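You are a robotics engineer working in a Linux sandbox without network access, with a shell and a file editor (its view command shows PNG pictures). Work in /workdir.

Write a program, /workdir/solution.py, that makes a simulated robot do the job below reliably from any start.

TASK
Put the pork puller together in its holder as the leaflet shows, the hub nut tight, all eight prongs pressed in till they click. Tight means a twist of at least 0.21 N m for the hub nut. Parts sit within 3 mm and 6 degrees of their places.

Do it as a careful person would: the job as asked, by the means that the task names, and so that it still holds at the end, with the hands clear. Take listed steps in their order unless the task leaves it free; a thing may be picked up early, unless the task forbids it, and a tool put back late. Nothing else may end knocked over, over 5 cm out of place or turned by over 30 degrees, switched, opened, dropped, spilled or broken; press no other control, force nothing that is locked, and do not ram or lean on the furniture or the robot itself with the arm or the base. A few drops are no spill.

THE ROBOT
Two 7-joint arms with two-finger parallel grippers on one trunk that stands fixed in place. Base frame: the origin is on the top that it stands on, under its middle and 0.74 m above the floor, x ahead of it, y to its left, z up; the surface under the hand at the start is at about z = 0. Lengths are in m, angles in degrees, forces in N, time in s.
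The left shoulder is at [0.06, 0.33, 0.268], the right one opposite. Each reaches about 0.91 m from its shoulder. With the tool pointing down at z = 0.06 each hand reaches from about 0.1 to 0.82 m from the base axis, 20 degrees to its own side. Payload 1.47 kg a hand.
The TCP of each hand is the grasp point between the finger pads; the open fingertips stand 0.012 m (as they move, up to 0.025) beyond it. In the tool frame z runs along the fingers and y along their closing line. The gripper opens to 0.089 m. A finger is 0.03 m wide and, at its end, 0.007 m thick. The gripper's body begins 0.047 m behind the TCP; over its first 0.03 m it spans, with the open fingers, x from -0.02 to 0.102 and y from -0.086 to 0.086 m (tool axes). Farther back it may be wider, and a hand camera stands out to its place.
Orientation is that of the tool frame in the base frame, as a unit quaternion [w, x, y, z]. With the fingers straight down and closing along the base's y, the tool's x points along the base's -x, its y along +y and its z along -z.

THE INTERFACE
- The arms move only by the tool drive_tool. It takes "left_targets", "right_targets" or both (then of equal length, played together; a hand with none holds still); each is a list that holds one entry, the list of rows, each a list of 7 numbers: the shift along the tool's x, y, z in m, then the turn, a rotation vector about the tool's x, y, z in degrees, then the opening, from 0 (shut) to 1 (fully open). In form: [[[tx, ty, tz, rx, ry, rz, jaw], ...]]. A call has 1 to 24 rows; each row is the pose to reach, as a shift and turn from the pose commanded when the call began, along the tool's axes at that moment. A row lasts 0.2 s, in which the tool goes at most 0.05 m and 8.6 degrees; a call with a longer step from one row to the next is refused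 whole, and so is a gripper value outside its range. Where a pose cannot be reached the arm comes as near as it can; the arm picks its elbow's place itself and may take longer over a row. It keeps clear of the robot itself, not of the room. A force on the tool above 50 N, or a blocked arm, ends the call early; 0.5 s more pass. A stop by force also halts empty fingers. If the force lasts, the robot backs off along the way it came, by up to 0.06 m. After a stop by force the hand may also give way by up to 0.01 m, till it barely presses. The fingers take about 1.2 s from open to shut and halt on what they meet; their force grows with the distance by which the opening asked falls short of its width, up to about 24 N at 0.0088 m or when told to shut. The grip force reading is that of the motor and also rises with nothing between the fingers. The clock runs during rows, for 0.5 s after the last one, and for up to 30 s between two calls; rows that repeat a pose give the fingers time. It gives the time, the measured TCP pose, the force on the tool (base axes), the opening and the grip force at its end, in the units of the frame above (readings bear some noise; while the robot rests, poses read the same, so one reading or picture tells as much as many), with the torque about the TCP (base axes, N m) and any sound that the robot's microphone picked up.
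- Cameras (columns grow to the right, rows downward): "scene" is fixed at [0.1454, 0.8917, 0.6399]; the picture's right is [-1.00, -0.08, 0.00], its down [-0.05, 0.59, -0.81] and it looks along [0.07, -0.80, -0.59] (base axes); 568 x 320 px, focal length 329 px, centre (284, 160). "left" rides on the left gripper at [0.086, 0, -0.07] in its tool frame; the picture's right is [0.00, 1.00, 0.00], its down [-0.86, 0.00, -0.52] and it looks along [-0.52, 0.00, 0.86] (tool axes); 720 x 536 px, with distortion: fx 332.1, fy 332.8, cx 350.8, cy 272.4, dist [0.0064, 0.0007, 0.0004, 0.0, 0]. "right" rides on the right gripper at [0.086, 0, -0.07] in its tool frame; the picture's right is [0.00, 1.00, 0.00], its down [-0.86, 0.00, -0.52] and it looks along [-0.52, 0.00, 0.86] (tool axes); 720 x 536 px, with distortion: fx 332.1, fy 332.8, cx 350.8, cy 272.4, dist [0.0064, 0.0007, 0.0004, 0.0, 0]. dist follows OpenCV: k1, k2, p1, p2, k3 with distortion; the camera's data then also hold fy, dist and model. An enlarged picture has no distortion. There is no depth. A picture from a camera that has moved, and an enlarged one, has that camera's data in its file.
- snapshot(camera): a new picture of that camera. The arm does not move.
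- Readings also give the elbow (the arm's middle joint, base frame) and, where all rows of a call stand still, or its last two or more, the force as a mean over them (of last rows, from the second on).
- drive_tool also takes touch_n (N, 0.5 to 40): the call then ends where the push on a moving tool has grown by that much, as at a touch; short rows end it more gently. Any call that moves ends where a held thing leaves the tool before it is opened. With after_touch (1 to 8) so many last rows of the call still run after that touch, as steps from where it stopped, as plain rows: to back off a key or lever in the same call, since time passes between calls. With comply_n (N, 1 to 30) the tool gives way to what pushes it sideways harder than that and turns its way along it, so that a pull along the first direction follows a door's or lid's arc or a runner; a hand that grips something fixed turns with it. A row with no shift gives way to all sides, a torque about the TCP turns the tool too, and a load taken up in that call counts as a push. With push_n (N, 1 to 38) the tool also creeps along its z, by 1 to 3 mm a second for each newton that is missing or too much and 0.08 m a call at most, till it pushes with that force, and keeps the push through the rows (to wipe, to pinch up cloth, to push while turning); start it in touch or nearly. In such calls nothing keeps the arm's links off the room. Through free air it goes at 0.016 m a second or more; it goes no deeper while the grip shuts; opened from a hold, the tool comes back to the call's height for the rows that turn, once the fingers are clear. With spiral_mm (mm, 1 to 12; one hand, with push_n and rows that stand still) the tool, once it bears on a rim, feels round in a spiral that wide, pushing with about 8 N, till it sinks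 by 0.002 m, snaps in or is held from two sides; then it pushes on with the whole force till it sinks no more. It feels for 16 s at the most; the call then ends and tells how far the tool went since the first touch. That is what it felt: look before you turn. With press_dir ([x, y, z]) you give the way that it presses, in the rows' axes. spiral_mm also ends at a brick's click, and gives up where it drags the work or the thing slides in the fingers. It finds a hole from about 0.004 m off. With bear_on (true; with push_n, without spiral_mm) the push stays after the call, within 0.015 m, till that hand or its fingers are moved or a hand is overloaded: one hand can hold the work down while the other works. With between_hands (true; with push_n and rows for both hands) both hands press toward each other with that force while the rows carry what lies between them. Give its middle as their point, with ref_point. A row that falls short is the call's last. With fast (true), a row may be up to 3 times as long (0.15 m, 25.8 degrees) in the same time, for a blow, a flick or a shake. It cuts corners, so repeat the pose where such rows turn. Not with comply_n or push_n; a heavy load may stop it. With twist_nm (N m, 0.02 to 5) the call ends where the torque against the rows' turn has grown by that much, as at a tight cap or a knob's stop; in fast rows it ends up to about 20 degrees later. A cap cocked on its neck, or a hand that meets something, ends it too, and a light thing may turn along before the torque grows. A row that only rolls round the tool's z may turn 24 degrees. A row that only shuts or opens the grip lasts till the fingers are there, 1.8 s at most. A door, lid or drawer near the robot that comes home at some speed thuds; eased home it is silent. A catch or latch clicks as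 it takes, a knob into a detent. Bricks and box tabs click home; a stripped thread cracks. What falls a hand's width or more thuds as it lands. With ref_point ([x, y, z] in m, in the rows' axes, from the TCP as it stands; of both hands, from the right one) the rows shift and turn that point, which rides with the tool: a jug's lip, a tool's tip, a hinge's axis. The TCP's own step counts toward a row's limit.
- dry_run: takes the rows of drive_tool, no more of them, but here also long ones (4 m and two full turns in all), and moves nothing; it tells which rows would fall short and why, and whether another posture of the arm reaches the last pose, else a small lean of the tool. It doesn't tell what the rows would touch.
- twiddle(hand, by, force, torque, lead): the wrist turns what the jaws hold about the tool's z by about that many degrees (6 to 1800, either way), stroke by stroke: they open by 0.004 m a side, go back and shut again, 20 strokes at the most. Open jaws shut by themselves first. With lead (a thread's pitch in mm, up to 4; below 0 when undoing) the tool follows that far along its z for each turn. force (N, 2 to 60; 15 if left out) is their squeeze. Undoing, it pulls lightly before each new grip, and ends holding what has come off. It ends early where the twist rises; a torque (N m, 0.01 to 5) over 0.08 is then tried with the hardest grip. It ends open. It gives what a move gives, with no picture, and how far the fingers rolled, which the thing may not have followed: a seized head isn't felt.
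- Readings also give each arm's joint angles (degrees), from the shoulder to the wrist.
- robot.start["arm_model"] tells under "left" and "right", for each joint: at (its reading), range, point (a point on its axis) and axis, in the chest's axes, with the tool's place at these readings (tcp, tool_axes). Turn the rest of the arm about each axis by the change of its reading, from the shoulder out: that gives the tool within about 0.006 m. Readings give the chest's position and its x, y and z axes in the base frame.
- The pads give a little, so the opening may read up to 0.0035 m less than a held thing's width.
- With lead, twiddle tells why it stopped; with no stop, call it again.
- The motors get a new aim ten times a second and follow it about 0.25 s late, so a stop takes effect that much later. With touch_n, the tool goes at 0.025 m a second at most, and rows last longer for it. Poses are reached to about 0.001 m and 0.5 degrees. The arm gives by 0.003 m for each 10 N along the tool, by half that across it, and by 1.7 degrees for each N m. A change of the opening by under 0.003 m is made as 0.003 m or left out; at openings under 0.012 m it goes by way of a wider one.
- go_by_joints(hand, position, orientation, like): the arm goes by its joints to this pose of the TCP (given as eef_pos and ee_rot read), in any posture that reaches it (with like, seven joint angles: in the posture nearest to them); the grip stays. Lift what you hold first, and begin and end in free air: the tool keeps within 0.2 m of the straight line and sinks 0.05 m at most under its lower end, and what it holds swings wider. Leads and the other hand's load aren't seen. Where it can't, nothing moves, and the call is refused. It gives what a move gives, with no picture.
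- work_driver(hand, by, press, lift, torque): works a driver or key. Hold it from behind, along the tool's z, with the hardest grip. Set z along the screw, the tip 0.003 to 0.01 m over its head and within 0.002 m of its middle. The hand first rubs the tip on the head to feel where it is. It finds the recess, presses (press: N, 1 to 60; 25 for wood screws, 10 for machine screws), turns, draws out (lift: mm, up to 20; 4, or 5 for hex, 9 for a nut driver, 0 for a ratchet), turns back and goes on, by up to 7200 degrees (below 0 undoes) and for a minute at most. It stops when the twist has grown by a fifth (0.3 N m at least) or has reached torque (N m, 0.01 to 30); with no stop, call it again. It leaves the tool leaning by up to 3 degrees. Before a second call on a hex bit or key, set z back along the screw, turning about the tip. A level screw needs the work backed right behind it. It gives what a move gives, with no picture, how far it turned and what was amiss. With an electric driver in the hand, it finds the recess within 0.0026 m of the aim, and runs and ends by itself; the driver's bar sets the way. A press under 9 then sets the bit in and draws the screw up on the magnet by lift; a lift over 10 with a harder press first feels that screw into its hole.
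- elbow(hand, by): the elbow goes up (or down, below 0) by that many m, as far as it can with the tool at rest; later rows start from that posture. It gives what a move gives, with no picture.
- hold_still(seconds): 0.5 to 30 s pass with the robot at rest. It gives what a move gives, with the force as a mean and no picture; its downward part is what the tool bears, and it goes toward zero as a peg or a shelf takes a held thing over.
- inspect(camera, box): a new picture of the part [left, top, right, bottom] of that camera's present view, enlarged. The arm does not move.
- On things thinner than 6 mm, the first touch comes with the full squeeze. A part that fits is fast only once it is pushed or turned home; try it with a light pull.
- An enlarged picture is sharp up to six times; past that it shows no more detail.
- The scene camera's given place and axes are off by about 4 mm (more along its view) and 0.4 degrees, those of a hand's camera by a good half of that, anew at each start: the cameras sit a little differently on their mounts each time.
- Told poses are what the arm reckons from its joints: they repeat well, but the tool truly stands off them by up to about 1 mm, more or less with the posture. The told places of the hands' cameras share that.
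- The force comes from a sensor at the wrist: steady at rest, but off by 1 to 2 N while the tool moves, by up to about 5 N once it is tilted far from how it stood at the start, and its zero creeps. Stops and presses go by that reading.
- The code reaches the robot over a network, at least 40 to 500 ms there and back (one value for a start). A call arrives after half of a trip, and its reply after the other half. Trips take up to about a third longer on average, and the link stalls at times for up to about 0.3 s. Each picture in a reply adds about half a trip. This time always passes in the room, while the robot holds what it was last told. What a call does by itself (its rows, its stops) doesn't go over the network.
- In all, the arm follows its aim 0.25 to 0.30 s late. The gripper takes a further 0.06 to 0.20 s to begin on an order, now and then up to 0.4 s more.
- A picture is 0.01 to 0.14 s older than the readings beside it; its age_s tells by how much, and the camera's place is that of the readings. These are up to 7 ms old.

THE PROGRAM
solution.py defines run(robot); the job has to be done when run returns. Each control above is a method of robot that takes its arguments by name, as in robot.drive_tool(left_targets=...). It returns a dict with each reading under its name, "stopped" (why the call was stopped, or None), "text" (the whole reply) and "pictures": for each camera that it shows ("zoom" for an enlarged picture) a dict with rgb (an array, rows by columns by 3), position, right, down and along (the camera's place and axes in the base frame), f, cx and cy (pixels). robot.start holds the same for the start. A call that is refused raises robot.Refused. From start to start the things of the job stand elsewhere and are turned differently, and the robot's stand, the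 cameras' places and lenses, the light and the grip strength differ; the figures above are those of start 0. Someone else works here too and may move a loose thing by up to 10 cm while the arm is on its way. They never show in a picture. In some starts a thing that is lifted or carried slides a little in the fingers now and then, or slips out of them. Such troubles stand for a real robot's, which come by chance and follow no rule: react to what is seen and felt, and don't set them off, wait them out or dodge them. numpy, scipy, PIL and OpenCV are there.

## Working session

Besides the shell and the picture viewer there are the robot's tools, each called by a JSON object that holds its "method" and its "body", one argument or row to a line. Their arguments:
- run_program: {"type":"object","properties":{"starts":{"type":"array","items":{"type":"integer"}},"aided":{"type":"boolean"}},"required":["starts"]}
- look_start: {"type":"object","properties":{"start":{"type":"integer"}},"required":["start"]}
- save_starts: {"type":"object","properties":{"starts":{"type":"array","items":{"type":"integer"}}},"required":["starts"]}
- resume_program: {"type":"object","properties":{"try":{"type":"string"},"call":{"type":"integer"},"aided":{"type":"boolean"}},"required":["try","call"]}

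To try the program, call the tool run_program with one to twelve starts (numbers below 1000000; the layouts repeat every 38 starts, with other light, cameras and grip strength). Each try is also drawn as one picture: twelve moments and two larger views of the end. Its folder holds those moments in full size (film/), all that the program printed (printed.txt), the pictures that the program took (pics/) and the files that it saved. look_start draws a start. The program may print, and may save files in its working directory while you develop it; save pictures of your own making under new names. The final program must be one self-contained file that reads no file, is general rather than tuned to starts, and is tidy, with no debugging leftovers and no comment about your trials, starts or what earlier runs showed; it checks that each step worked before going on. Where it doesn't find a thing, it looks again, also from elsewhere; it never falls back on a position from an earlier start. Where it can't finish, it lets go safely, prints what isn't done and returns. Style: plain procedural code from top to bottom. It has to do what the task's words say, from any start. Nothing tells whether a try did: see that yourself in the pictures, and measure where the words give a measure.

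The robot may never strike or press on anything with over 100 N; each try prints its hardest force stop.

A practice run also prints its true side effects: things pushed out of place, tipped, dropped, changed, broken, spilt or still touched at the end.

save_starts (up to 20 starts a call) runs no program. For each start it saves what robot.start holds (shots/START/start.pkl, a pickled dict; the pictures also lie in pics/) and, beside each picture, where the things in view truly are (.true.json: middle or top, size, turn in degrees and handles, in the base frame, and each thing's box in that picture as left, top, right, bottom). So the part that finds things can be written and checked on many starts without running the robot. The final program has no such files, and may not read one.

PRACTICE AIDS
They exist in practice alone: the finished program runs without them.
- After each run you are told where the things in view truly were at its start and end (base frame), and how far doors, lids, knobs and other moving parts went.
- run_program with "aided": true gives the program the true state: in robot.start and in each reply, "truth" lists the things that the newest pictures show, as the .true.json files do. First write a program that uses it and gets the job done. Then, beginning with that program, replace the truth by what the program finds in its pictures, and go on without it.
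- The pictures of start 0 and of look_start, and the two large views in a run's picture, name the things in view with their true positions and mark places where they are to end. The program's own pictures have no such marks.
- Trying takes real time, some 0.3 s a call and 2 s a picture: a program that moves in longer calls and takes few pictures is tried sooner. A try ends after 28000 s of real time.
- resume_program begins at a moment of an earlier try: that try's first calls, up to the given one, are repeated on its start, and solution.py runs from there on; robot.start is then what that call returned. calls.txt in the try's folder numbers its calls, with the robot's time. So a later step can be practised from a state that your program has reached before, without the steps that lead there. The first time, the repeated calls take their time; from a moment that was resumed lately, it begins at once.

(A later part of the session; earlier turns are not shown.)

```bash
cd /workdir; ls; wc -l src/*.py; cat dev/build.sh
```

```text
dev
pics
runs
shots
solution.py
src
start0
    88 src/a_head.py
    54 src/b_shapes.py
   278 src/c_fit.py
   299 src/d_find.py
   345 src/e_move.py
  1017 src/f_task.py
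  2081 total
cd /workdir
if [ "$1" = final ]; then cat src/*.py | grep -v '#D$' > solution.py; else cat src/*.py dev/hooks.py > solution.py; fi
python3 -c "import ast;ast.parse(open('solution.py').read())"
```

```bash
cd /workdir; cat src/a_head.py src/b_shapes.py
```

```text
"""Assembles the pork puller in its holder: shaft, guard, sleeve, disc, nut, short and long prongs.

The hand cameras find the parts by colour and measure them by fitting the outlines of their shapes.
A pose is a pair (position, axes); shapes are written in mm, everything else is in m and degrees.
"""
from itertools import product
from types import SimpleNamespace

import cv2
import numpy as np
from scipy.optimize import least_squares
from scipy.spatial.transform import Rotation

MM = 1e-3
UP = np.array([0.0, 0.0, 1.0])


# ---------------------------------------------------------------- geometry

def turn(vector):
    return Rotation.from_rotvec(vector, degrees=True).as_matrix()


def turn_of(axes):
    return Rotation.from_matrix(axes).as_rotvec(degrees=True)


def wrap(angle, period=360):
    return (angle + period / 2) % period - period / 2


def heading(vector):
    return np.degrees(np.arctan2(vector[1], vector[0]))


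def length(vector):
    return np.linalg.norm(vector, axis=-1)


def unit(vector):
    return vector / np.maximum(length(vector), 1e-9)[..., None]


def standing(x, y, z=0.0, yaw=0.0):
    return np.array([x, y, z], float), turn(UP * yaw)


def yaw_of(pose):
    return heading(pose[1][:, 0])


def tilt_of(pose):
    return np.degrees(np.arccos(np.clip(pose[1][2, 2], -1, 1)))


def to_base(pose, points):
    return np.asarray(points) @ pose[1].T + pose[0]


def to_local(pose, points):
    return (np.asarray(points) - pose[0]) @ pose[1]


def chain(first, second):
    return to_base(first, second[0]), first[1] @ second[1]


def inverse(pose):
    return -pose[0] @ pose[1], pose[1].T


# ---------------------------------------------------------------- shapes

def turned(outer, inner=(), at=(0, 0)):
    """A round solid, given by (radius, height) points of its outside and of its bore."""
    return dict(at=np.array([*at, 0]) * MM, outer=np.array(outer) * MM, inner=np.array(inner).reshape(-1, 2) * MM)


def block(x, y, z):
    low, high = np.array([x, y, z]).T * MM
    return dict(low=low, high=high)


def set_at(shape, place):
    """The shape moved by so many mm."""
    return [{key: value + np.array(place) * MM if key in ('at', 'low', 'high') else value for key, value in solid.items()}
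            for solid in shape]


def prong_shape(height):
    return [turned([(3.9, 0), (4.5, 0.6), (4.5, 10), (6, 10), (6, height - 14), (2.9, height - 0.9), (0, height)])]


def around(radius, angle):
    return radius * np.cos(np.radians(angle)), radius * np.sin(np.radians(angle))


SOCKETS = {'short': [around(39, 45 + 90 * k) for k in range(4)], 'long': [around(56, 90 * k) for k in range(4)]}
RACK_PLACES = {'shaft': (-102.5, 0, 14)}
RACK_PLACES.update({f'{kind} prong {k + 1}': (48.1 * k - 37.4, y, 15)
                    for kind, y in (('short', -30.1), ('long', 30.1)) for k in range(4)})
PRONGS = [name for name in RACK_PLACES if 'prong' in name]
SHAPES = {
    'holder': [block((-59.5, 59.5), (-74.6, 74.6), (0, 11.6)), block((-17.9, 17.9), (-17.9, 17.9), (11.6, 51.5)),
               block((-8.5, 8.5), (-8.5, 8.5), (51.5, 51.5)), block((-52.2, -36), (-40.2, 40.2), (11.7, 11.7)),
               *[turned([(4.65, 13.3)], at=(x, y)) for x in (-47.1, 47.1) for y in (-62.1, 62.1)]],
    'rack': [block((-132.3, 132.3), (-54.8, 54.8), (0, 13.4)),
             turned([(14.9, 13.4), (14.9, 44)], [(9.8, 44)], RACK_PLACES['shaft'][:2]),
             *[turned([(9.4, 13.4), (9.4, 24.6)], at=RACK_PLACES[name][:2]) for name in PRONGS]],
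    'leaflet': [block((-210, 210), (0, 0), (0, 320))],
    'shaft': [block((-6, 6), (-6, 6), (1.5, 44.5)),
              turned([(6, 44.5), (6, 50), (12, 50), (12, 58), (6, 58), (6, 137.8), (4, 140.5), (4, 154), (3, 156)])],
    'guard': [turned([(16, 3.3), (16, 22)], [(6.4, 22)]),
              turned([(78, 0), (78, 9.3)], [(6.4, 0), (6.4, 3.3), (75, 3.3), (75, 9.3)])],
    'sleeve': [turned([(12, 0), (12, 36)], [(7.4, 0), (6.4, 1), (6.4, 35), (7.4, 36)])],
    'disc': [turned([(68, 0), (68, 5), (14, 5), (14, 24)], [(6.4, 0), (6.4, 24)]),
             *[turned([(9, 5), (9, 16)], [(5, 14.5), (5.8, 16)], at) for ring in SOCKETS.values() for at in ring]],
    'nut': [turned([(14, 0), (14, 18)], [(5.25, 0), (4.3, 1), (4.3, 18)])],
    **{name: prong_shape(56 if 'short' in name else 78) for name in PRONGS},
}
LEAFLET_LEAN = turn([-33, 0, 0])
BASES = {'left': np.array([0.06, 0.33, 0]), 'right': np.array([0.06, -0.33, 0])}
ARM_BASE = [turned([(64, 0), (64, 12), (50, 12), (50, 170), (65, 170), (65, 340)])]
IDLE_ARM = [turned([(135, 120), (135, 650)])]
MAST = [turned([(62, 0), (62, 150)]), block((-250, 10), (-45, 45), (0, 700))]
HAND_BODY = [block((-24, 29), (-55, 55), (-80, -47)), block((-39, 39), (-55, 55), (-160, -80)),
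             block((-60, -39), (-22, 22), (-126, -83)), block((39, 73), (-6, 6), (-130, -92)),
             block((73, 102), (-15, 15), (-103, -66)), block((102, 112), (-15, 15), (-98, -73))]
TRUNK = [(MAST, standing(0, 0)), *[(ARM_BASE, standing(*base)) for base in BASES.values()]]


def fingertip(opening):
    """How far the fingertips stand beyond the TCP at this opening."""
    return 0.025 - 0.013 * ((opening - 0.015) / 0.074) ** 2


def finger_shape(opening, width=None):
    """The fingers at the opening, pads first; with a width, all the room that they take as they shut on it."""
    inner, gap, tip = np.array([(width or opening) / 2, opening / 2, fingertip(width or opening)]) / MM
    layers = ((16, 7.5, 46, 0), (9, 15, 46, 9), (15, 22, 72, 42), (9, 38, 72, 51), (8, 54, 92, 62))
    return [block((-half, half), sorted((side * inner, side * (gap + thick))), (tip - back, tip - front))
            for half, thick, back, front in layers for side in (-1, 1)]
```

```bash
cd /workdir; cat src/c_fit.py
```

```text
def inside(shape, points, margin):
    """Which of the points lie in the shape when it is grown by the margin."""
    found = np.zeros(points.shape[:-1], bool)
    for solid in shape:
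        if 'low' in solid:
            found |= ((points > solid['low'] - margin) & (points < solid['high'] + margin)).all(-1)
            continue
        outer, inner = solid['outer'], solid['inner']
        r, z = np.hypot(points[..., 0] - solid['at'][0], points[..., 1] - solid['at'][1]), points[..., 2] - solid['at'][2]
        near = (z > outer[0, 1] - margin) & (z < outer[-1, 1] + margin) & (r < outer[:, 0].max() + margin)
        r, height = r[near], z[near]
        hit = r < np.interp(height, outer[:, 1], outer[:, 0]) + margin
        if len(inner):
            hit &= r > np.interp(height, inner[:, 1], inner[:, 0]) - margin
        found[near] |= hit
    return found


def distance(shape, points):
    """How far each point lies from the shape, with its bores filled."""
    gaps = []
    for solid in shape:
        if 'low' in solid:
            gaps.append(length(np.maximum(np.maximum(solid['low'] - points, points - solid['high']), 0)))
            continue
        local, outer = points - solid['at'], solid['outer']
        r, z = length(local[..., :2]), local[..., 2]
        gaps += [np.hypot(np.maximum(r - max(r0, r1), 0), z - np.clip(z, z0, z1))
                 for (r0, z0), (r1, z1) in zip(outer, outer[1:]) if z1 > z0]
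    return np.min(gaps, axis=0)


def skin(shape, spacing):
    """Points on the outside of a shape."""
    points = []
    for solid in shape:
        if 'low' in solid:
            ticks = [np.linspace(low, high, int((high - low) / spacing) + 2)
                     for low, high in zip(solid['low'], solid['high'])]
            grid = np.stack(np.meshgrid(*ticks), -1).reshape(-1, 3)
            points.append(grid[((grid == solid['low']) | (grid == solid['high'])).any(1)])
            continue
        profile = np.vstack([solid['outer'][0] * [0, 1], solid['outer']])
        rings = [ring for first, second in zip(profile, profile[1:])
                 for ring in np.linspace(first, second, int(length(second - first) / spacing) + 2)[1:]]
        points += [ring_points(solid['at'] + UP * z, r, spacing)[:, :3] for r, z in rings]
    return np.vstack(points)


def height_of(name):
    return max(solid['outer'][-1, 1] for solid in SHAPES[name] if 'outer' in solid)


def radius_of(name):
    return max(solid['outer'][:, 0].max() for solid in SHAPES[name] if 'outer' in solid)


def ends_of(name, pose):
    return to_base(pose, [0 * UP, height_of(name) * UP])


def flipped(name, pose):
    return chain(pose, (height_of(name) * UP, turn([180, 0, 0])))


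def line_points(start, end, spacing):
    """Points along a line, each followed by the line's direction."""
    step = np.subtract(end, start)
    count = int(round(length(step) / spacing))
    along = (np.arange(count)[:, None] + 0.5) / max(count, 1)
    return np.hstack([start + along * step, np.tile(step / max(length(step), 1e-9), (count, 1))])


def ring_points(middle, radius, spacing):
    angle = np.linspace(0, 2 * np.pi, max(8, int(2 * np.pi * radius / spacing)), endpoint=False)
    cos, sin, zero = np.cos(angle), np.sin(angle), 0 * angle
    return np.hstack([middle + radius * np.c_[cos, sin, zero], np.c_[-sin, cos, zero]])


def shape_edges(shape, eye, spacing):
    """Creases and silhouettes of a shape seen from the eye, in the shape's frame."""
    edges = []
    for solid in shape:
        if 'low' in solid:
            corners = np.array([solid['low'], solid['high']])
            for axis in range(3):
                for i, j in ((0, 0), (0, 1), (1, 0), (1, 1)):
                    ends = corners.copy()
                    ends[:, axis - 1], ends[:, axis - 2] = corners[i, axis - 1], corners[j, axis - 2]
                    edges.append(line_points(*ends, 2 * spacing))
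            continue
        at, outer = solid['at'], solid['outer']
        edges += [ring_points(at + UP * z, r, spacing) for r, z in np.vstack([outer, solid['inner']]) if r > 0]
        sight = eye - at
            if z1 - z0 > spacing:
                cosine = (r0 + (r1 - r0) * (sight[2] - z0) / (z1 - z0)) / length(sight[:2])
                for side in (-1, 1) if abs(cosine) < 1 else ():
                    out = turn(UP * (heading(sight) + side * np.degrees(np.arccos(cosine))))[:, 0]
                    edges.append(line_points(at + out * r0 + UP * z0, at + out * r1 + UP * z1, spacing))
    return np.vstack(edges)


def unhidden(points, eye, bodies):
    """Which of the points can be seen from the eye past the bodies, pairs of shape and pose."""
    ways = (eye - points) / length(eye - points)[:, None]
    steps = np.r_[0.3, 0.6, 1, 1.5, np.arange(2, 30, 1.5), np.arange(30, length(eye - points).max(initial=0) / MM, 5)] * MM
    rays = points[:, None] + steps[:, None] * ways[:, None]
    clear = np.ones(len(points), bool)
    for shape, pose in bodies:
        clear[clear] = ~inside(shape, to_local(pose, rays[clear]), -0.1 * MM).any(1)
    return clear


# ---------------------------------------------------------------- measuring in pictures

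def project(view, points):
    local = to_local(view.pose, points)
    flat = local[..., :2] / np.maximum(local[..., 2:], 1e-3)
    flat = flat * (1 + view.bulge * (flat ** 2).sum(-1, keepdims=True))
    return flat * view.focal + view.centre


def in_picture(view, pixels):
    return ((pixels > 3) & (pixels < np.array(view.rgb.shape[1::-1]) - 4)).all(-1)


def sample(image, pixels):
    pixels = np.asarray(pixels, np.float32)
    return cv2.remap(image, pixels[..., 0], pixels[..., 1], cv2.INTER_LINEAR, borderMode=cv2.BORDER_REPLICATE)


def prepare(view):
    """Adds a smoothed picture, its noise and a field of edge directions that ignores contrast.

    Edges count by their sharpness, which tells outlines from shadows and from the gleam on metal.
    """
    view.smooth = cv2.GaussianBlur(np.sqrt(view.rgb.astype(np.float32) + 8), (0, 0), 1.0)
    gx, gy = (cv2.Sobel(view.smooth, cv2.CV_32F, *order, scale=0.125) for order in ((1, 0), (0, 1)))
    xx, yy, xy = (gx * gx).sum(2), (gy * gy).sum(2), (gx * gy).sum(2)
    view.noise = max(float(np.sqrt(np.median(xx + yy))), 0.012)
    fine = sum((slope * (slope - cv2.GaussianBlur(slope, (0, 0), 2.5))).sum(2) for slope in (gx, gy))
    view.sharpness = np.clip(2.5 * fine / (xx + yy + 1e-9), 0, 1)
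    view.field = np.dstack([xx - yy, 2 * xy]) * (view.sharpness / (xx + yy + (3 * view.noise) ** 2))[..., None]
    return view


def visible_edges(view, shape, pose, others=()):
    """Points on the edges of a placed shape that the view shows, and the edges' normals in the picture."""
    eye = view.pose[0]
    spacing = max(1.0 * MM, 7 * length(pose[0] - eye) / view.focal[0])
    edges = shape_edges(shape, to_local(pose, eye), min(spacing, 4 * MM))
    points, ways = to_base(pose, edges[:, :3]), edges[:, 3:] @ pose[1].T
    keep = in_picture(view, project(view, points))
    keep[keep] = unhidden(points[keep], eye, [(shape, pose), *view.screens, *others])
    points, ways = points[keep], ways[keep]
    along = project(view, points + ways * 1e-4) - project(view, points)
    return points, along[:, ::-1] * [1, -1] / (length(along)[:, None] + 1e-12)


def edge_offsets(view, pixels, normals, reach):
    """For each pixel, how far along its normal the best edge lies, and how clear that edge is (0 to 1)."""
    steps = np.arange(-reach - 1, reach + 1.01, 0.5)
    across = pixels[:, None] + steps[:, None] * normals[:, None]
    along = (normals[:, ::-1] * [1, -1])[:, None]
    profile = sum(sample(view.smooth, across + side * along) for side in (-2, 0, 2)) / 3
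    slope = length(profile[:, 2:] - profile[:, :-2]) / view.noise
    steps = steps[1:-1]
    peak = (slope[:, 1:-1] >= np.maximum(slope[:, :-2], slope[:, 2:])) * sample(view.sharpness, across[:, 2:-2])
    merit = peak * slope[:, 1:-1] / (slope[:, 1:-1] + 3) * (1 - 0.5 * (steps[1:-1] / reach) ** 2)
    best, rows = merit.argmax(1) + 1, np.arange(len(pixels))
    before, top, after = slope[rows, best - 1], slope[rows, best], slope[rows, best + 1]
    offsets = steps[best] + np.clip(0.25 * (before - after) / np.minimum(before - 2 * top + after, -1e-6), -0.5, 0.5)
    return offsets, peak[rows, best - 1] * top ** 2 / (top ** 2 + 6)


def doubled(normals):
    return np.c_[normals[:, 0] ** 2 - normals[:, 1] ** 2, 2 * normals[:, 0] * normals[:, 1]].astype(np.float32)


def edges_met(view, pixels, normals):
    """For each pixel, how surely an edge passes through it across its normal (0 to 1)."""
    offsets, clear = edge_offsets(view, pixels, normals, 2)
    field = sample(view.field, (pixels + offsets[:, None] * normals)[None])[0]
    return clear * (abs(offsets) < 1.2) * ((field * doubled(normals)).sum(1) > 0.8 * length(field))


def pixel_slopes(pixels_at, values, spread):
    """The pixels at the values, and how they move with each value per unit of its spread."""
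    pixels = pixels_at(values)
    nudges = np.diag(spread * 1e-3)
    slopes = [[(moved - here) * 1e3 for moved, here in zip(pixels_at(values + nudge), pixels)] for nudge in nudges]
    return pixels, [np.stack(of_view, -1) for of_view in zip(*slopes)]


def settle(views, normals, pixels_at, values, spread, reaches=(5, 3, 2, 2)):
    """Moves the values, kept near zero by their spread, till the model's pixels lie on edges.

    Returns them with the share of the model's edge points that are met.
    """
    for reach in reaches:
        pixels, slopes = pixel_slopes(pixels_at, values, spread)
        offsets, clear = np.hstack([edge_offsets(*found, reach) for found in zip(views, pixels, normals)])
        rates = np.einsum('nik,ni->nk', np.vstack(slopes), np.vstack(normals))
        prior, step = values / np.maximum(spread, 1e-12), np.zeros(len(values))
        for _ in range(6):
            weights = 0.2 * clear / (1 + ((offsets - rates @ step) / (0.3 * reach)) ** 2)
            weighted = rates.T * weights
            step = np.linalg.solve(weighted @ rates + np.eye(len(values)), weighted @ offsets - prior)
        values = values + step * spread
    met = np.hstack([edges_met(*found) for found in zip(views, pixels_at(values), normals)])
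    return values, float(met.sum() / (len(met) + 10))


def grid_starts(views, normals, pixels_at, search):
    """The few best values on a grid that spans the search range, and the grid's pitch in pixels."""
    pixels, slopes = pixel_slopes(pixels_at, 0 * search, search)
    spans = np.percentile(abs(np.einsum('nik,ni->nk', np.vstack(slopes), np.vstack(normals))), 85, axis=0)
    pitch = 2.0
    while np.prod(2 * (spans // pitch) + 1) > 12000:
        pitch *= 1.15
    ticks = [np.linspace(-1, 1, 2 * int(n) + 1) if n else [0] for n in spans // pitch]
    grid = np.stack(np.meshgrid(*ticks), -1).reshape(-1, len(search)).astype(np.float32)
    support = 0
    for view, here, slope, normal in zip(views, pixels, slopes, normals):
        few = slice(None, None, len(here) // 300 + 1)
        moved = (grid @ slope[few].reshape(-1, len(search)).T.astype(np.float32)).reshape(len(grid), -1, 2)
        field = sample(cv2.GaussianBlur(view.field, (0, 0), 0.5 * pitch), moved + here[few].astype(np.float32))
        support = support + field.reshape(len(grid), -1) @ doubled(normal[few]).ravel()
    starts = []
    for _ in range(3):
        starts.append(grid[support.argmax()])
        support[(abs(grid - starts[-1]) * spans < 2.5 * pitch).all(1)] = -np.inf
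    return [start * search for start in starts], pitch


def shifted(pose, values, frame):
    """The pose after a shift and a turn (six values) along and about the axes of the frame."""
    spin = turn(frame[1] @ values[3:])
    return frame[0] + frame[1] @ values[:3] + spin @ (pose[0] - frame[0]), spin @ pose[1]


def merit_of(result):
    return result[1]


def fit(views, shape, pose, spread, search=None, frame=None, others=()):
    """Fits a shape to the views from a rough pose; returns the pose and the share of its edges that are met.

    Spread (how far each value is free) and search (how far it is scanned) are three shifts in mm and three
    turns in degrees, in the frame, which is upright at the pose unless given.
    """
    units = np.array([MM, MM, MM, 1, 1, 1])
    frame = frame or (pose[0], np.eye(3))

    def model(start):
        placed = shifted(pose, start, frame)
        found = [(view, *visible_edges(view, shape, placed, others)) for view in views]
        found = [(view, to_local(placed, points), normals) for view, points, normals in found if len(points) > 15]

        def pixels_at(values):
            moved = shifted(pose, values, frame)
            return [project(view, to_base(moved, points)) for view, points, _ in found]
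        return [view for view, _, _ in found], [normals for _, _, normals in found], pixels_at

    starts, pitch = [np.zeros(6)], 4
    if search is not None and (seen := model(starts[0]))[0]:
        found, pitch = grid_starts(*seen, np.array(search) * units)
        starts += found
    best = np.zeros(6), 0.0
    for start in starts:
        seen = model(start)
        if seen[0]:
            result = settle(*seen, start, np.array(spread) * units, (np.ceil(pitch) + 2, 4, 3, 2, 2))
            best = max(best, result, key=merit_of)
    return shifted(pose, best[0], frame), best[1]
```

```bash
cd /workdir; cat src/d_find.py
```

```text
# ---------------------------------------------------------------- finding things by colour

def blank_out(mask, view, shape, pose):
    for solid in shape:
        points = to_base(pose, skin([solid], 0.02))
        points = points[to_local(view.pose, points)[:, 2] > 0.25 * length(points - view.pose[0])]
        if len(points):
            cv2.fillConvexPoly(mask, cv2.convexHull(np.int32(project(view, points))), 0)


def colour_masks(view):
    """Masks of the table's green, the parts' colours, and of all that the robot leaves in sight."""
    logs = np.log(cv2.GaussianBlur(view.rgb.astype(np.float32), (0, 0), 1.0) + 4)
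    red, blue = logs[..., 0] - logs[..., 1], logs[..., 2] - logs[..., 1]
    seen = np.ones(red.shape, np.uint8)
    seen[-20:] = 0
    for shape, pose in view.screens + TRUNK:
        blank_out(seen, view, shape, pose)
    greenish = (red + blue < -0.2) & (red < 0.03) & (blue > -0.55)
    table = (np.median(red[greenish]), np.median(blue[greenish])) if greenish.mean() > 0.05 else (-0.15, -0.23)
    red, blue = red - table[0], blue - table[1]
    masks = {'seen': cv2.erode(seen, np.ones((11, 11))) > 0,
             'green': (red + blue < 0.2) & (abs(red - blue) < 0.2),
             'red': (red > 0.4) & (blue > -0.1),
             'yellow': (red > 0.18) & (blue < -0.28)}
    masks['grey'] = ~(masks['green'] | masks['red'] | masks['yellow'])
    return {colour: (mask & masks['seen']).astype(np.float32) for colour, mask in masks.items()}


CELL = 4 * MM
MAP = np.stack(np.meshgrid(np.arange(-0.2, 0.85, CELL), np.arange(-1, 1, CELL), [8 * MM], indexing='ij'), -1)[:, :, 0]


def table_map(views, height=0.0):
    """The views' colour masks laid on the table; green seen from anywhere beats what hides it from elsewhere."""
    layers = dict.fromkeys(views[0].masks, 0)
    for view in views:
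        pixels = project(view, MAP + UP * height)
        for colour, mask in view.masks.items():
            layers[colour] = np.maximum(layers[colour], sample(mask, pixels) * in_picture(view, pixels))
    return {colour: layer if colour in ('green', 'seen') else layer * (1 - layers['green'])
            for colour, layer in layers.items()}


def footprint_guesses(layers, colour, reach_of, yaws):
    """The best few places and yaws for a patch of a colour with green around it.

    reach_of(x, y) tells how many mm a point of the thing's frame lies outside the patch (nan: no matter).
    """
    ticks = np.arange(-62, 63) * CELL
    offsets = np.stack(np.meshgrid(ticks, ticks, [0], indexing='ij'), -1)[:, :, 0]
    best, best_yaw = np.full(MAP.shape[:2], -1.0), np.zeros(MAP.shape[:2])
    for yaw in yaws:
        local = offsets @ turn(UP * yaw) / MM
        reach = reach_of(local[..., 0], local[..., 1])
        patch, rim = (reach < -2) & (reach > -40), (reach > 4) & (reach < 24)
        score = (cv2.filter2D(layers[colour] - layers['green'], -1, patch / patch.sum())
                 + cv2.filter2D(layers['green'] - layers[colour], -1, rim / rim.sum()))
        best_yaw[score > best] = yaw
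        best = np.maximum(best, score)
    guesses = []
    least = max(0.6, 0.75 * best.max())
    while len(guesses) < 3 and best.max() > least:
        cell = np.unravel_index(best.argmax(), best.shape)
        guesses.append((*MAP[cell][:2], best_yaw[cell]))
        best[length(MAP - MAP[cell]) < 0.06] = -1
    return guesses


def on_plane(view, pixel, height):
    way = view.pose[1] @ np.r_[(pixel - view.centre) / view.focal, 1]
    return view.pose[0] + way * (height - view.pose[0][2]) / min(way[2], -0.05)


def yellow_spots(view, height):
    """The middles of small yellow patches with table around them."""
    count, labels, _, middles = cv2.connectedComponentsWithStats(view.masks['yellow'].astype(np.uint8))
    spots = []
    for label in range(1, count):
        patch, spot = (labels == label).astype(np.uint8), on_plane(view, middles[label], height)
        area = patch.sum() * (length(spot - view.pose[0]) / view.focal[0] / MM) ** 2
        rim = cv2.dilate(patch, np.ones((15, 15))) > cv2.dilate(patch, np.ones((7, 7)))
        if 200 < area < 3500 and view.masks['green'][rim].mean() > 0.3:
            spots.append(spot)
    return spots


def rough_poses(name, views):
    """Poses that the colours suggest for a thing, each with the range (mm, degrees) to search around it."""
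    if name in ('sleeve', 'nut'):
        height = SHAPES[name][0]['outer'][-1, 1] * 0.6
        return [(standing(*spot[:2]), 8, 0) for view in views for spot in yellow_spots(view, height)]
    layers = table_map(views)
    if name in ('guard', 'disc'):
        colour, radius, yaws = ('red', 78, [0]) if name == 'guard' else ('grey', 68, [0, 30, 60])
        guesses = footprint_guesses(layers, colour, lambda x, y: np.hypot(x, y) - radius, [0])
        return [(standing(x, y, 0, yaw), 12, 15 * (name == 'disc')) for x, y, _ in guesses for yaw in yaws]
    if name == 'leaflet':
        guesses = footprint_guesses(layers, 'grey', lambda x, y: np.where(y < 40, np.maximum(abs(x) - 210, -y), np.nan),
                                    range(-135, -44, 3))
        return [(chain(standing(x, y, 0, yaw), (0 * UP, LEAFLET_LEAN)), 30, 4) for x, y, yaw in guesses]
    half = SHAPES[name][0]['high'] / MM
    guesses = footprint_guesses(layers, 'grey', lambda x, y: np.maximum(abs(x) - half[0], abs(y) - half[1]),
                                range(0, 180, 5))
    return [(standing(x, y, 0, yaw + flip), 12, 6) for x, y, yaw in guesses for flip in (0, 180)]


def candidates(name, shape, views, others=()):
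    """Poses of a thing that fit the views, with their merit, the best first."""
    found = []
    for pose, shift, spin in rough_poses(name, views):
        ranges = [shift, shift, 0, 0, 0, spin]
        counts = np.array([len(visible_edges(view, shape, pose, others)[0]) for view in views])
        fits = [fit([views[k]], shape, pose, ranges, ranges, others=others) for k in np.argsort(-counts)[:2]]
        weights = np.sort(counts)[::-1][:2] + 1
        merits = np.array([merit for _, merit in fits])
        found.append((fits[np.argmax(merits * weights)][0], merits @ weights / weights.sum()))
    return sorted(found, key=merit_of, reverse=True)


# ---------------------------------------------------------------- finding a part that may lie any way

COLOURS = {'guard': 'red', 'disc': 'grey', 'sleeve': 'yellow', 'nut': 'yellow'}
KEYED = ('shaft', 'disc')
STACK = 0.07


def ground_heights(others):
    """How high things reach over each cell of the map: all of them, and only those lower than the fitted guard."""
    heights, levels = np.zeros((2, *MAP.shape[:2])), np.arange(0.5, 220, 1.5) * MM
    for shape, pose in others:
        near = length((MAP - pose[0])[..., :2]) < 0.15
        columns = (MAP[near] * [1, 1, 0])[:, None] + levels[:, None] * UP
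        for layer in heights[:1 + (pose[0][2] < STACK)]:
            layer[near] = np.maximum(layer[near], (inside(shape, to_local(pose, columns), 0) * levels).max(1))
    return heights


def open_cells(place, radius, leaflet):
    """The cells around the place, but for those under the leaflet and the robot."""
    beside = to_local(standing(*leaflet[0], yaw_of(leaflet)), MAP)
    free = (length((MAP - place)[..., :2]) < radius) & (MAP[..., 0] > -0.05) & (MAP[..., 0] < 0.7)
    free &= (beside[..., 1] < 0) | (abs(beside[..., 0]) > 0.22)
    for base in (*BASES.values(), 0):
        free &= length(MAP - base) > 0.07
    return np.argwhere(free)


def tilt_step(name):
    """The step between tilts that moves the part's ends by about two cells."""
    return 90 / np.ceil(max(height_of(name) / 2, radius_of(name)) * np.pi / 4 / CELL)


def attitudes(name):
    step, steepest = tilt_step(name), 45 if name in ('guard', 'disc') else 91 if name in COLOURS else 130
    return [turn(UP * azimuth) @ turn([0, -tilt, 0]) for tilt in np.arange(0, steepest, step)
            for azimuth in np.linspace(0, 360, int(360 * np.sin(np.radians(tilt)) / step) + 1, endpoint=False)]


def resting_places(points, ahead, cells, grounds):
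    """Lets a part, given by points about its middle, down on the grounds at each cell.

    Returns its middles where it is then borne both ahead of the middle and behind it.
    """
    points, strides, middles = points[np.argsort(points[:, 2])], [MAP.shape[1], 1], []
    underside = points[np.unique(np.round(points[:, :2] / (2 * CELL)), axis=0, return_index=True)[1]]
    steps, front = np.round(underside[:, :2] / CELL).astype(int) @ strides, underside @ ahead > 0
    for ground in grounds:
        rises = ground.ravel()[(cells @ strides)[:, None] + steps] - underside[:, 2]
        steady = abs(rises[:, front].max(1) - rises[:, ~front].max(1)) < 6 * MM
        middles.append(np.c_[MAP[tuple(cells.T)][:, :2], rises.max(1)][steady])
    return np.unique(np.vstack(middles), axis=0)


def strange_edges(view, known):
    """For eight directions, how clear an edge passes near each pixel, but for the edges of known things.

    Given twice: for a part low down, which the stack may hide, and for one on the stack.
    """
    free = view.masks['seen'].copy()
    covers = [(SHAPES[name], pose) for name, pose in known.items() if name in ('guard', 'disc') and pose[0][2] > STACK]
    for name, pose in known.items():
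        points, normals = visible_edges(view, SHAPES[name], pose, covers)
        pixels, along = project(view, points), normals[:, ::-1] * [7, -7]
        cv2.polylines(free, np.int32(np.stack([pixels - along, pixels + along], 1)), False, 0, 7)
        if name in ('leaflet', *PRONGS) or (name == 'shaft' and len(covers) < 2):
            blank_out(free, view, SHAPES[name], pose)
    low = free.copy()
    for shape, pose in covers:
        blank_out(low, view, shape, pose)
    angles, near = np.arange(8) * np.pi / 4, cv2.getStructuringElement(cv2.MORPH_ELLIPSE, (9, 9))
    return np.array([[cv2.dilate(np.float32(mask * (view.field @ [-np.cos(a), -np.sin(a)])), near) for a in angles]
                     for mask in (low, free)])


def half_outline(name):
    """Edge points of the part's round body, about its middle, on one side of it."""
    body = [solid for solid in SHAPES[name][:2] if 'outer' in solid and not solid['at'].any()]
    if name == 'shaft':
        body.append(turned([(7, 1.5), (7, 44.5)]))
    edges = shape_edges(body, np.array([9.0, 0, 0]), 3 * MM) - np.r_[0, 0, height_of(name) / 2, 0, 0, 0]
    edges = edges[(edges[:, 1] > 0) & ((abs(edges[:, 5]) > 0.5) | (edges[:, 0] > 3.5 * MM) | (name in COLOURS))]
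    return edges[np.linspace(0, len(edges) - 1, 30).astype(int)]


def outline_support(view, strange, colour, edges, middles, axis):
    """How well the view bears out both sides of a round part about each of the middles."""
    across, met = unit(np.cross(axis, view.pose[0] - middles)), []
    for side in (-1, 1):
        frames = np.stack([np.cross(across, axis), side * across, axis + 0 * across], 1)
        points = middles[:, None] + edges[:, :3] @ frames
        pixels = project(view, points)
        ways = project(view, points + edges[:, 3:] * MM @ frames) - pixels
        x, y = np.moveaxis(np.clip(pixels + 0.5, 0, np.array(view.rgb.shape[1::-1]) - 1).astype(int), -1, 0)
        bins = np.round(np.arctan2(ways[..., 1], ways[..., 0]) * 8 / np.pi).astype(int) % 8
        met.append(strange[(middles[:, 2:] > STACK).astype(int), bins, y, x] * in_picture(view, pixels))
        if colour:
            met[-1] += 0.4 * sample(view.masks[colour], project(view, middles[:, None] + 0.7 * edges[:, :3] @ frames))
    return (np.min(met, axis=0) + np.mean(met, axis=0)).mean(1) / 2


def best_two(merits):
    return np.sort(merits, axis=0)[-2:].mean(0)


def likely_poses(name, views, known, cells, grounds):
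    """The few poses over the cells, standing, lying or leaning, in which the part best explains the views."""
    half, edges = UP * height_of(name) / 2, half_outline(name)
    points, stranges = skin(SHAPES[name], 6 * MM) - half, [strange_edges(view, known) for view in views]
    found, poses = [], []
    for axes in attitudes(name):
        middles = resting_places(points @ axes.T, np.cross(axes[:, 1], UP), cells, grounds)
        if not len(middles):
            continue
        for stride, count in ((7, 150), (1, 10)):
            scores = best_two([outline_support(view, strange, COLOURS.get(name), edges[stride // 2::stride], middles, axes[:, 2])
                               for view, strange in zip(views, stranges)])
            best = np.argsort(-scores)[:count]
            middles, scores = middles[best], scores[best]
        found += [(score, (middle - axes @ half, axes)) for score, middle in zip(scores, middles)]
    for score, pose in sorted(found, key=lambda entry: -entry[0]):
        if len(poses) < 8 and all(length(ends_of(name, pose) - ends_of(name, other)).max() > 0.015 for other in poses):
            poses.append(pose)
            log(f'   lead {score:.2f} {show(pose)} axis {pose[1][:, 2]}')  #D
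    return poses


def fit_roll(views, name, pose, others):
    """Finds how the shaft or the disc is turned about its own axis."""
    rolled = [chain(pose, standing(0, 0, 0, roll)) for roll in range(-45, 45, 10)]
    return max((fit(views, SHAPES[name], start, [0.5, 0.5, 0, 0, 0, 5], [0, 0, 0, 0, 0, 5], start, others)
                for start in rolled), key=merit_of)


def laid_flat(name, pose):
    """The pose standing or lying on the bare table that is closest to the given one."""
    tilt = 0 if tilt_of(pose) < 45 else 94.2 if name == 'shaft' else 90
    axes = turn(turn(UP * heading(pose[1][:, 2]))[:, 1] * (tilt - tilt_of(pose))) @ pose[1]
    lowest = (skin(SHAPES[name], 4 * MM) @ axes[2]).min() if tilt else 0
    return np.r_[(ends_of(name, pose).mean(0) - axes[:, 2] * height_of(name) / 2)[:2], -lowest], axes


def evidence(view, name, pose, others):
    """How well the view bears out the part: also by its colour or, for a rod, by the edges that a plain bar would not have."""
    pose, merit = fit([view], SHAPES[name], pose, [1, 1, 1, 0.5, 0.5, 0], others=others)
    if name in COLOURS:
        pixels = project(view, to_base(pose, skin(SHAPES[name], 4 * MM)))
        return merit * min(3 * sample(view.masks[COLOURS[name]], pixels[None]).mean(), 1)
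    points, normals = visible_edges(view, SHAPES[name], pose, others)
    telling = abs(length(to_local(pose, points)[:, :2]) - 6 * MM) > 0.9 * MM
    met = edges_met(view, project(view, points[telling]), normals[telling]) if telling.any() else []
    return min(merit, 1.4 * sum(met) / (len(met) + 5))


def at_rest(name, pose, others):
    """Tells whether the part is borne both ahead of its middle and behind it, and isn't sunk in the table."""
    points = to_base(pose, skin(SHAPES[name], 3 * MM))
    gaps = np.min([points[:, 2], *[distance(shape, to_local(place, points)) for shape, place in others]], axis=0)
    ahead = (points - ends_of(name, pose).mean(0)) @ turn(UP * heading(pose[1][:, 2]))[:, 0] > 0
    return max(abs(gaps[ahead].min()), abs(gaps[~ahead].min())) < 2.5 * MM


def fit_stray(name, guess, views, others):
    """Fits a part that may lie any way. Its merit is that in the two views that show it best."""
    shape, ranges = SHAPES[name], [5, 5, 8, 0.7 * tilt_step(name), 0.7 * tilt_step(name), 0]
    pose, merit = fit(views, shape, guess, ranges, ranges, (ends_of(name, guess).mean(0), guess[1]), others)
    flat = laid_flat(name, pose)
    points = to_base(flat, skin(shape, 4 * MM))
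    if (length(ends_of(name, flat) - ends_of(name, pose)).max() < 10 * MM and abs(tilt_of(flat) - tilt_of(pose)) < 14
            and not any(inside(other, to_local(place, points), -2 * MM).any() for other, place in others)):
        ranges = [6, 6, 0, 0, 0, 4 * (tilt_of(flat) > 45)]
        flat, flat_merit = fit(views, shape, flat, ranges, ranges, (ends_of(name, flat).mean(0), np.eye(3)), others)
        pose = flat if flat_merit > 0.75 * merit else pose
    if name in KEYED:
        pose, _ = fit_roll(views, name, pose, others)
    merits = [evidence(view, name, pose, others) for view in views]
    log(f'   stray {show(pose)} mid {ends_of(name, pose).mean(0) / MM} axis {pose[1][:, 2]} q {np.array(merits)}')  #D
    return pose, best_two(merits) * (1 if at_rest(name, pose, others) else 0.8)
```

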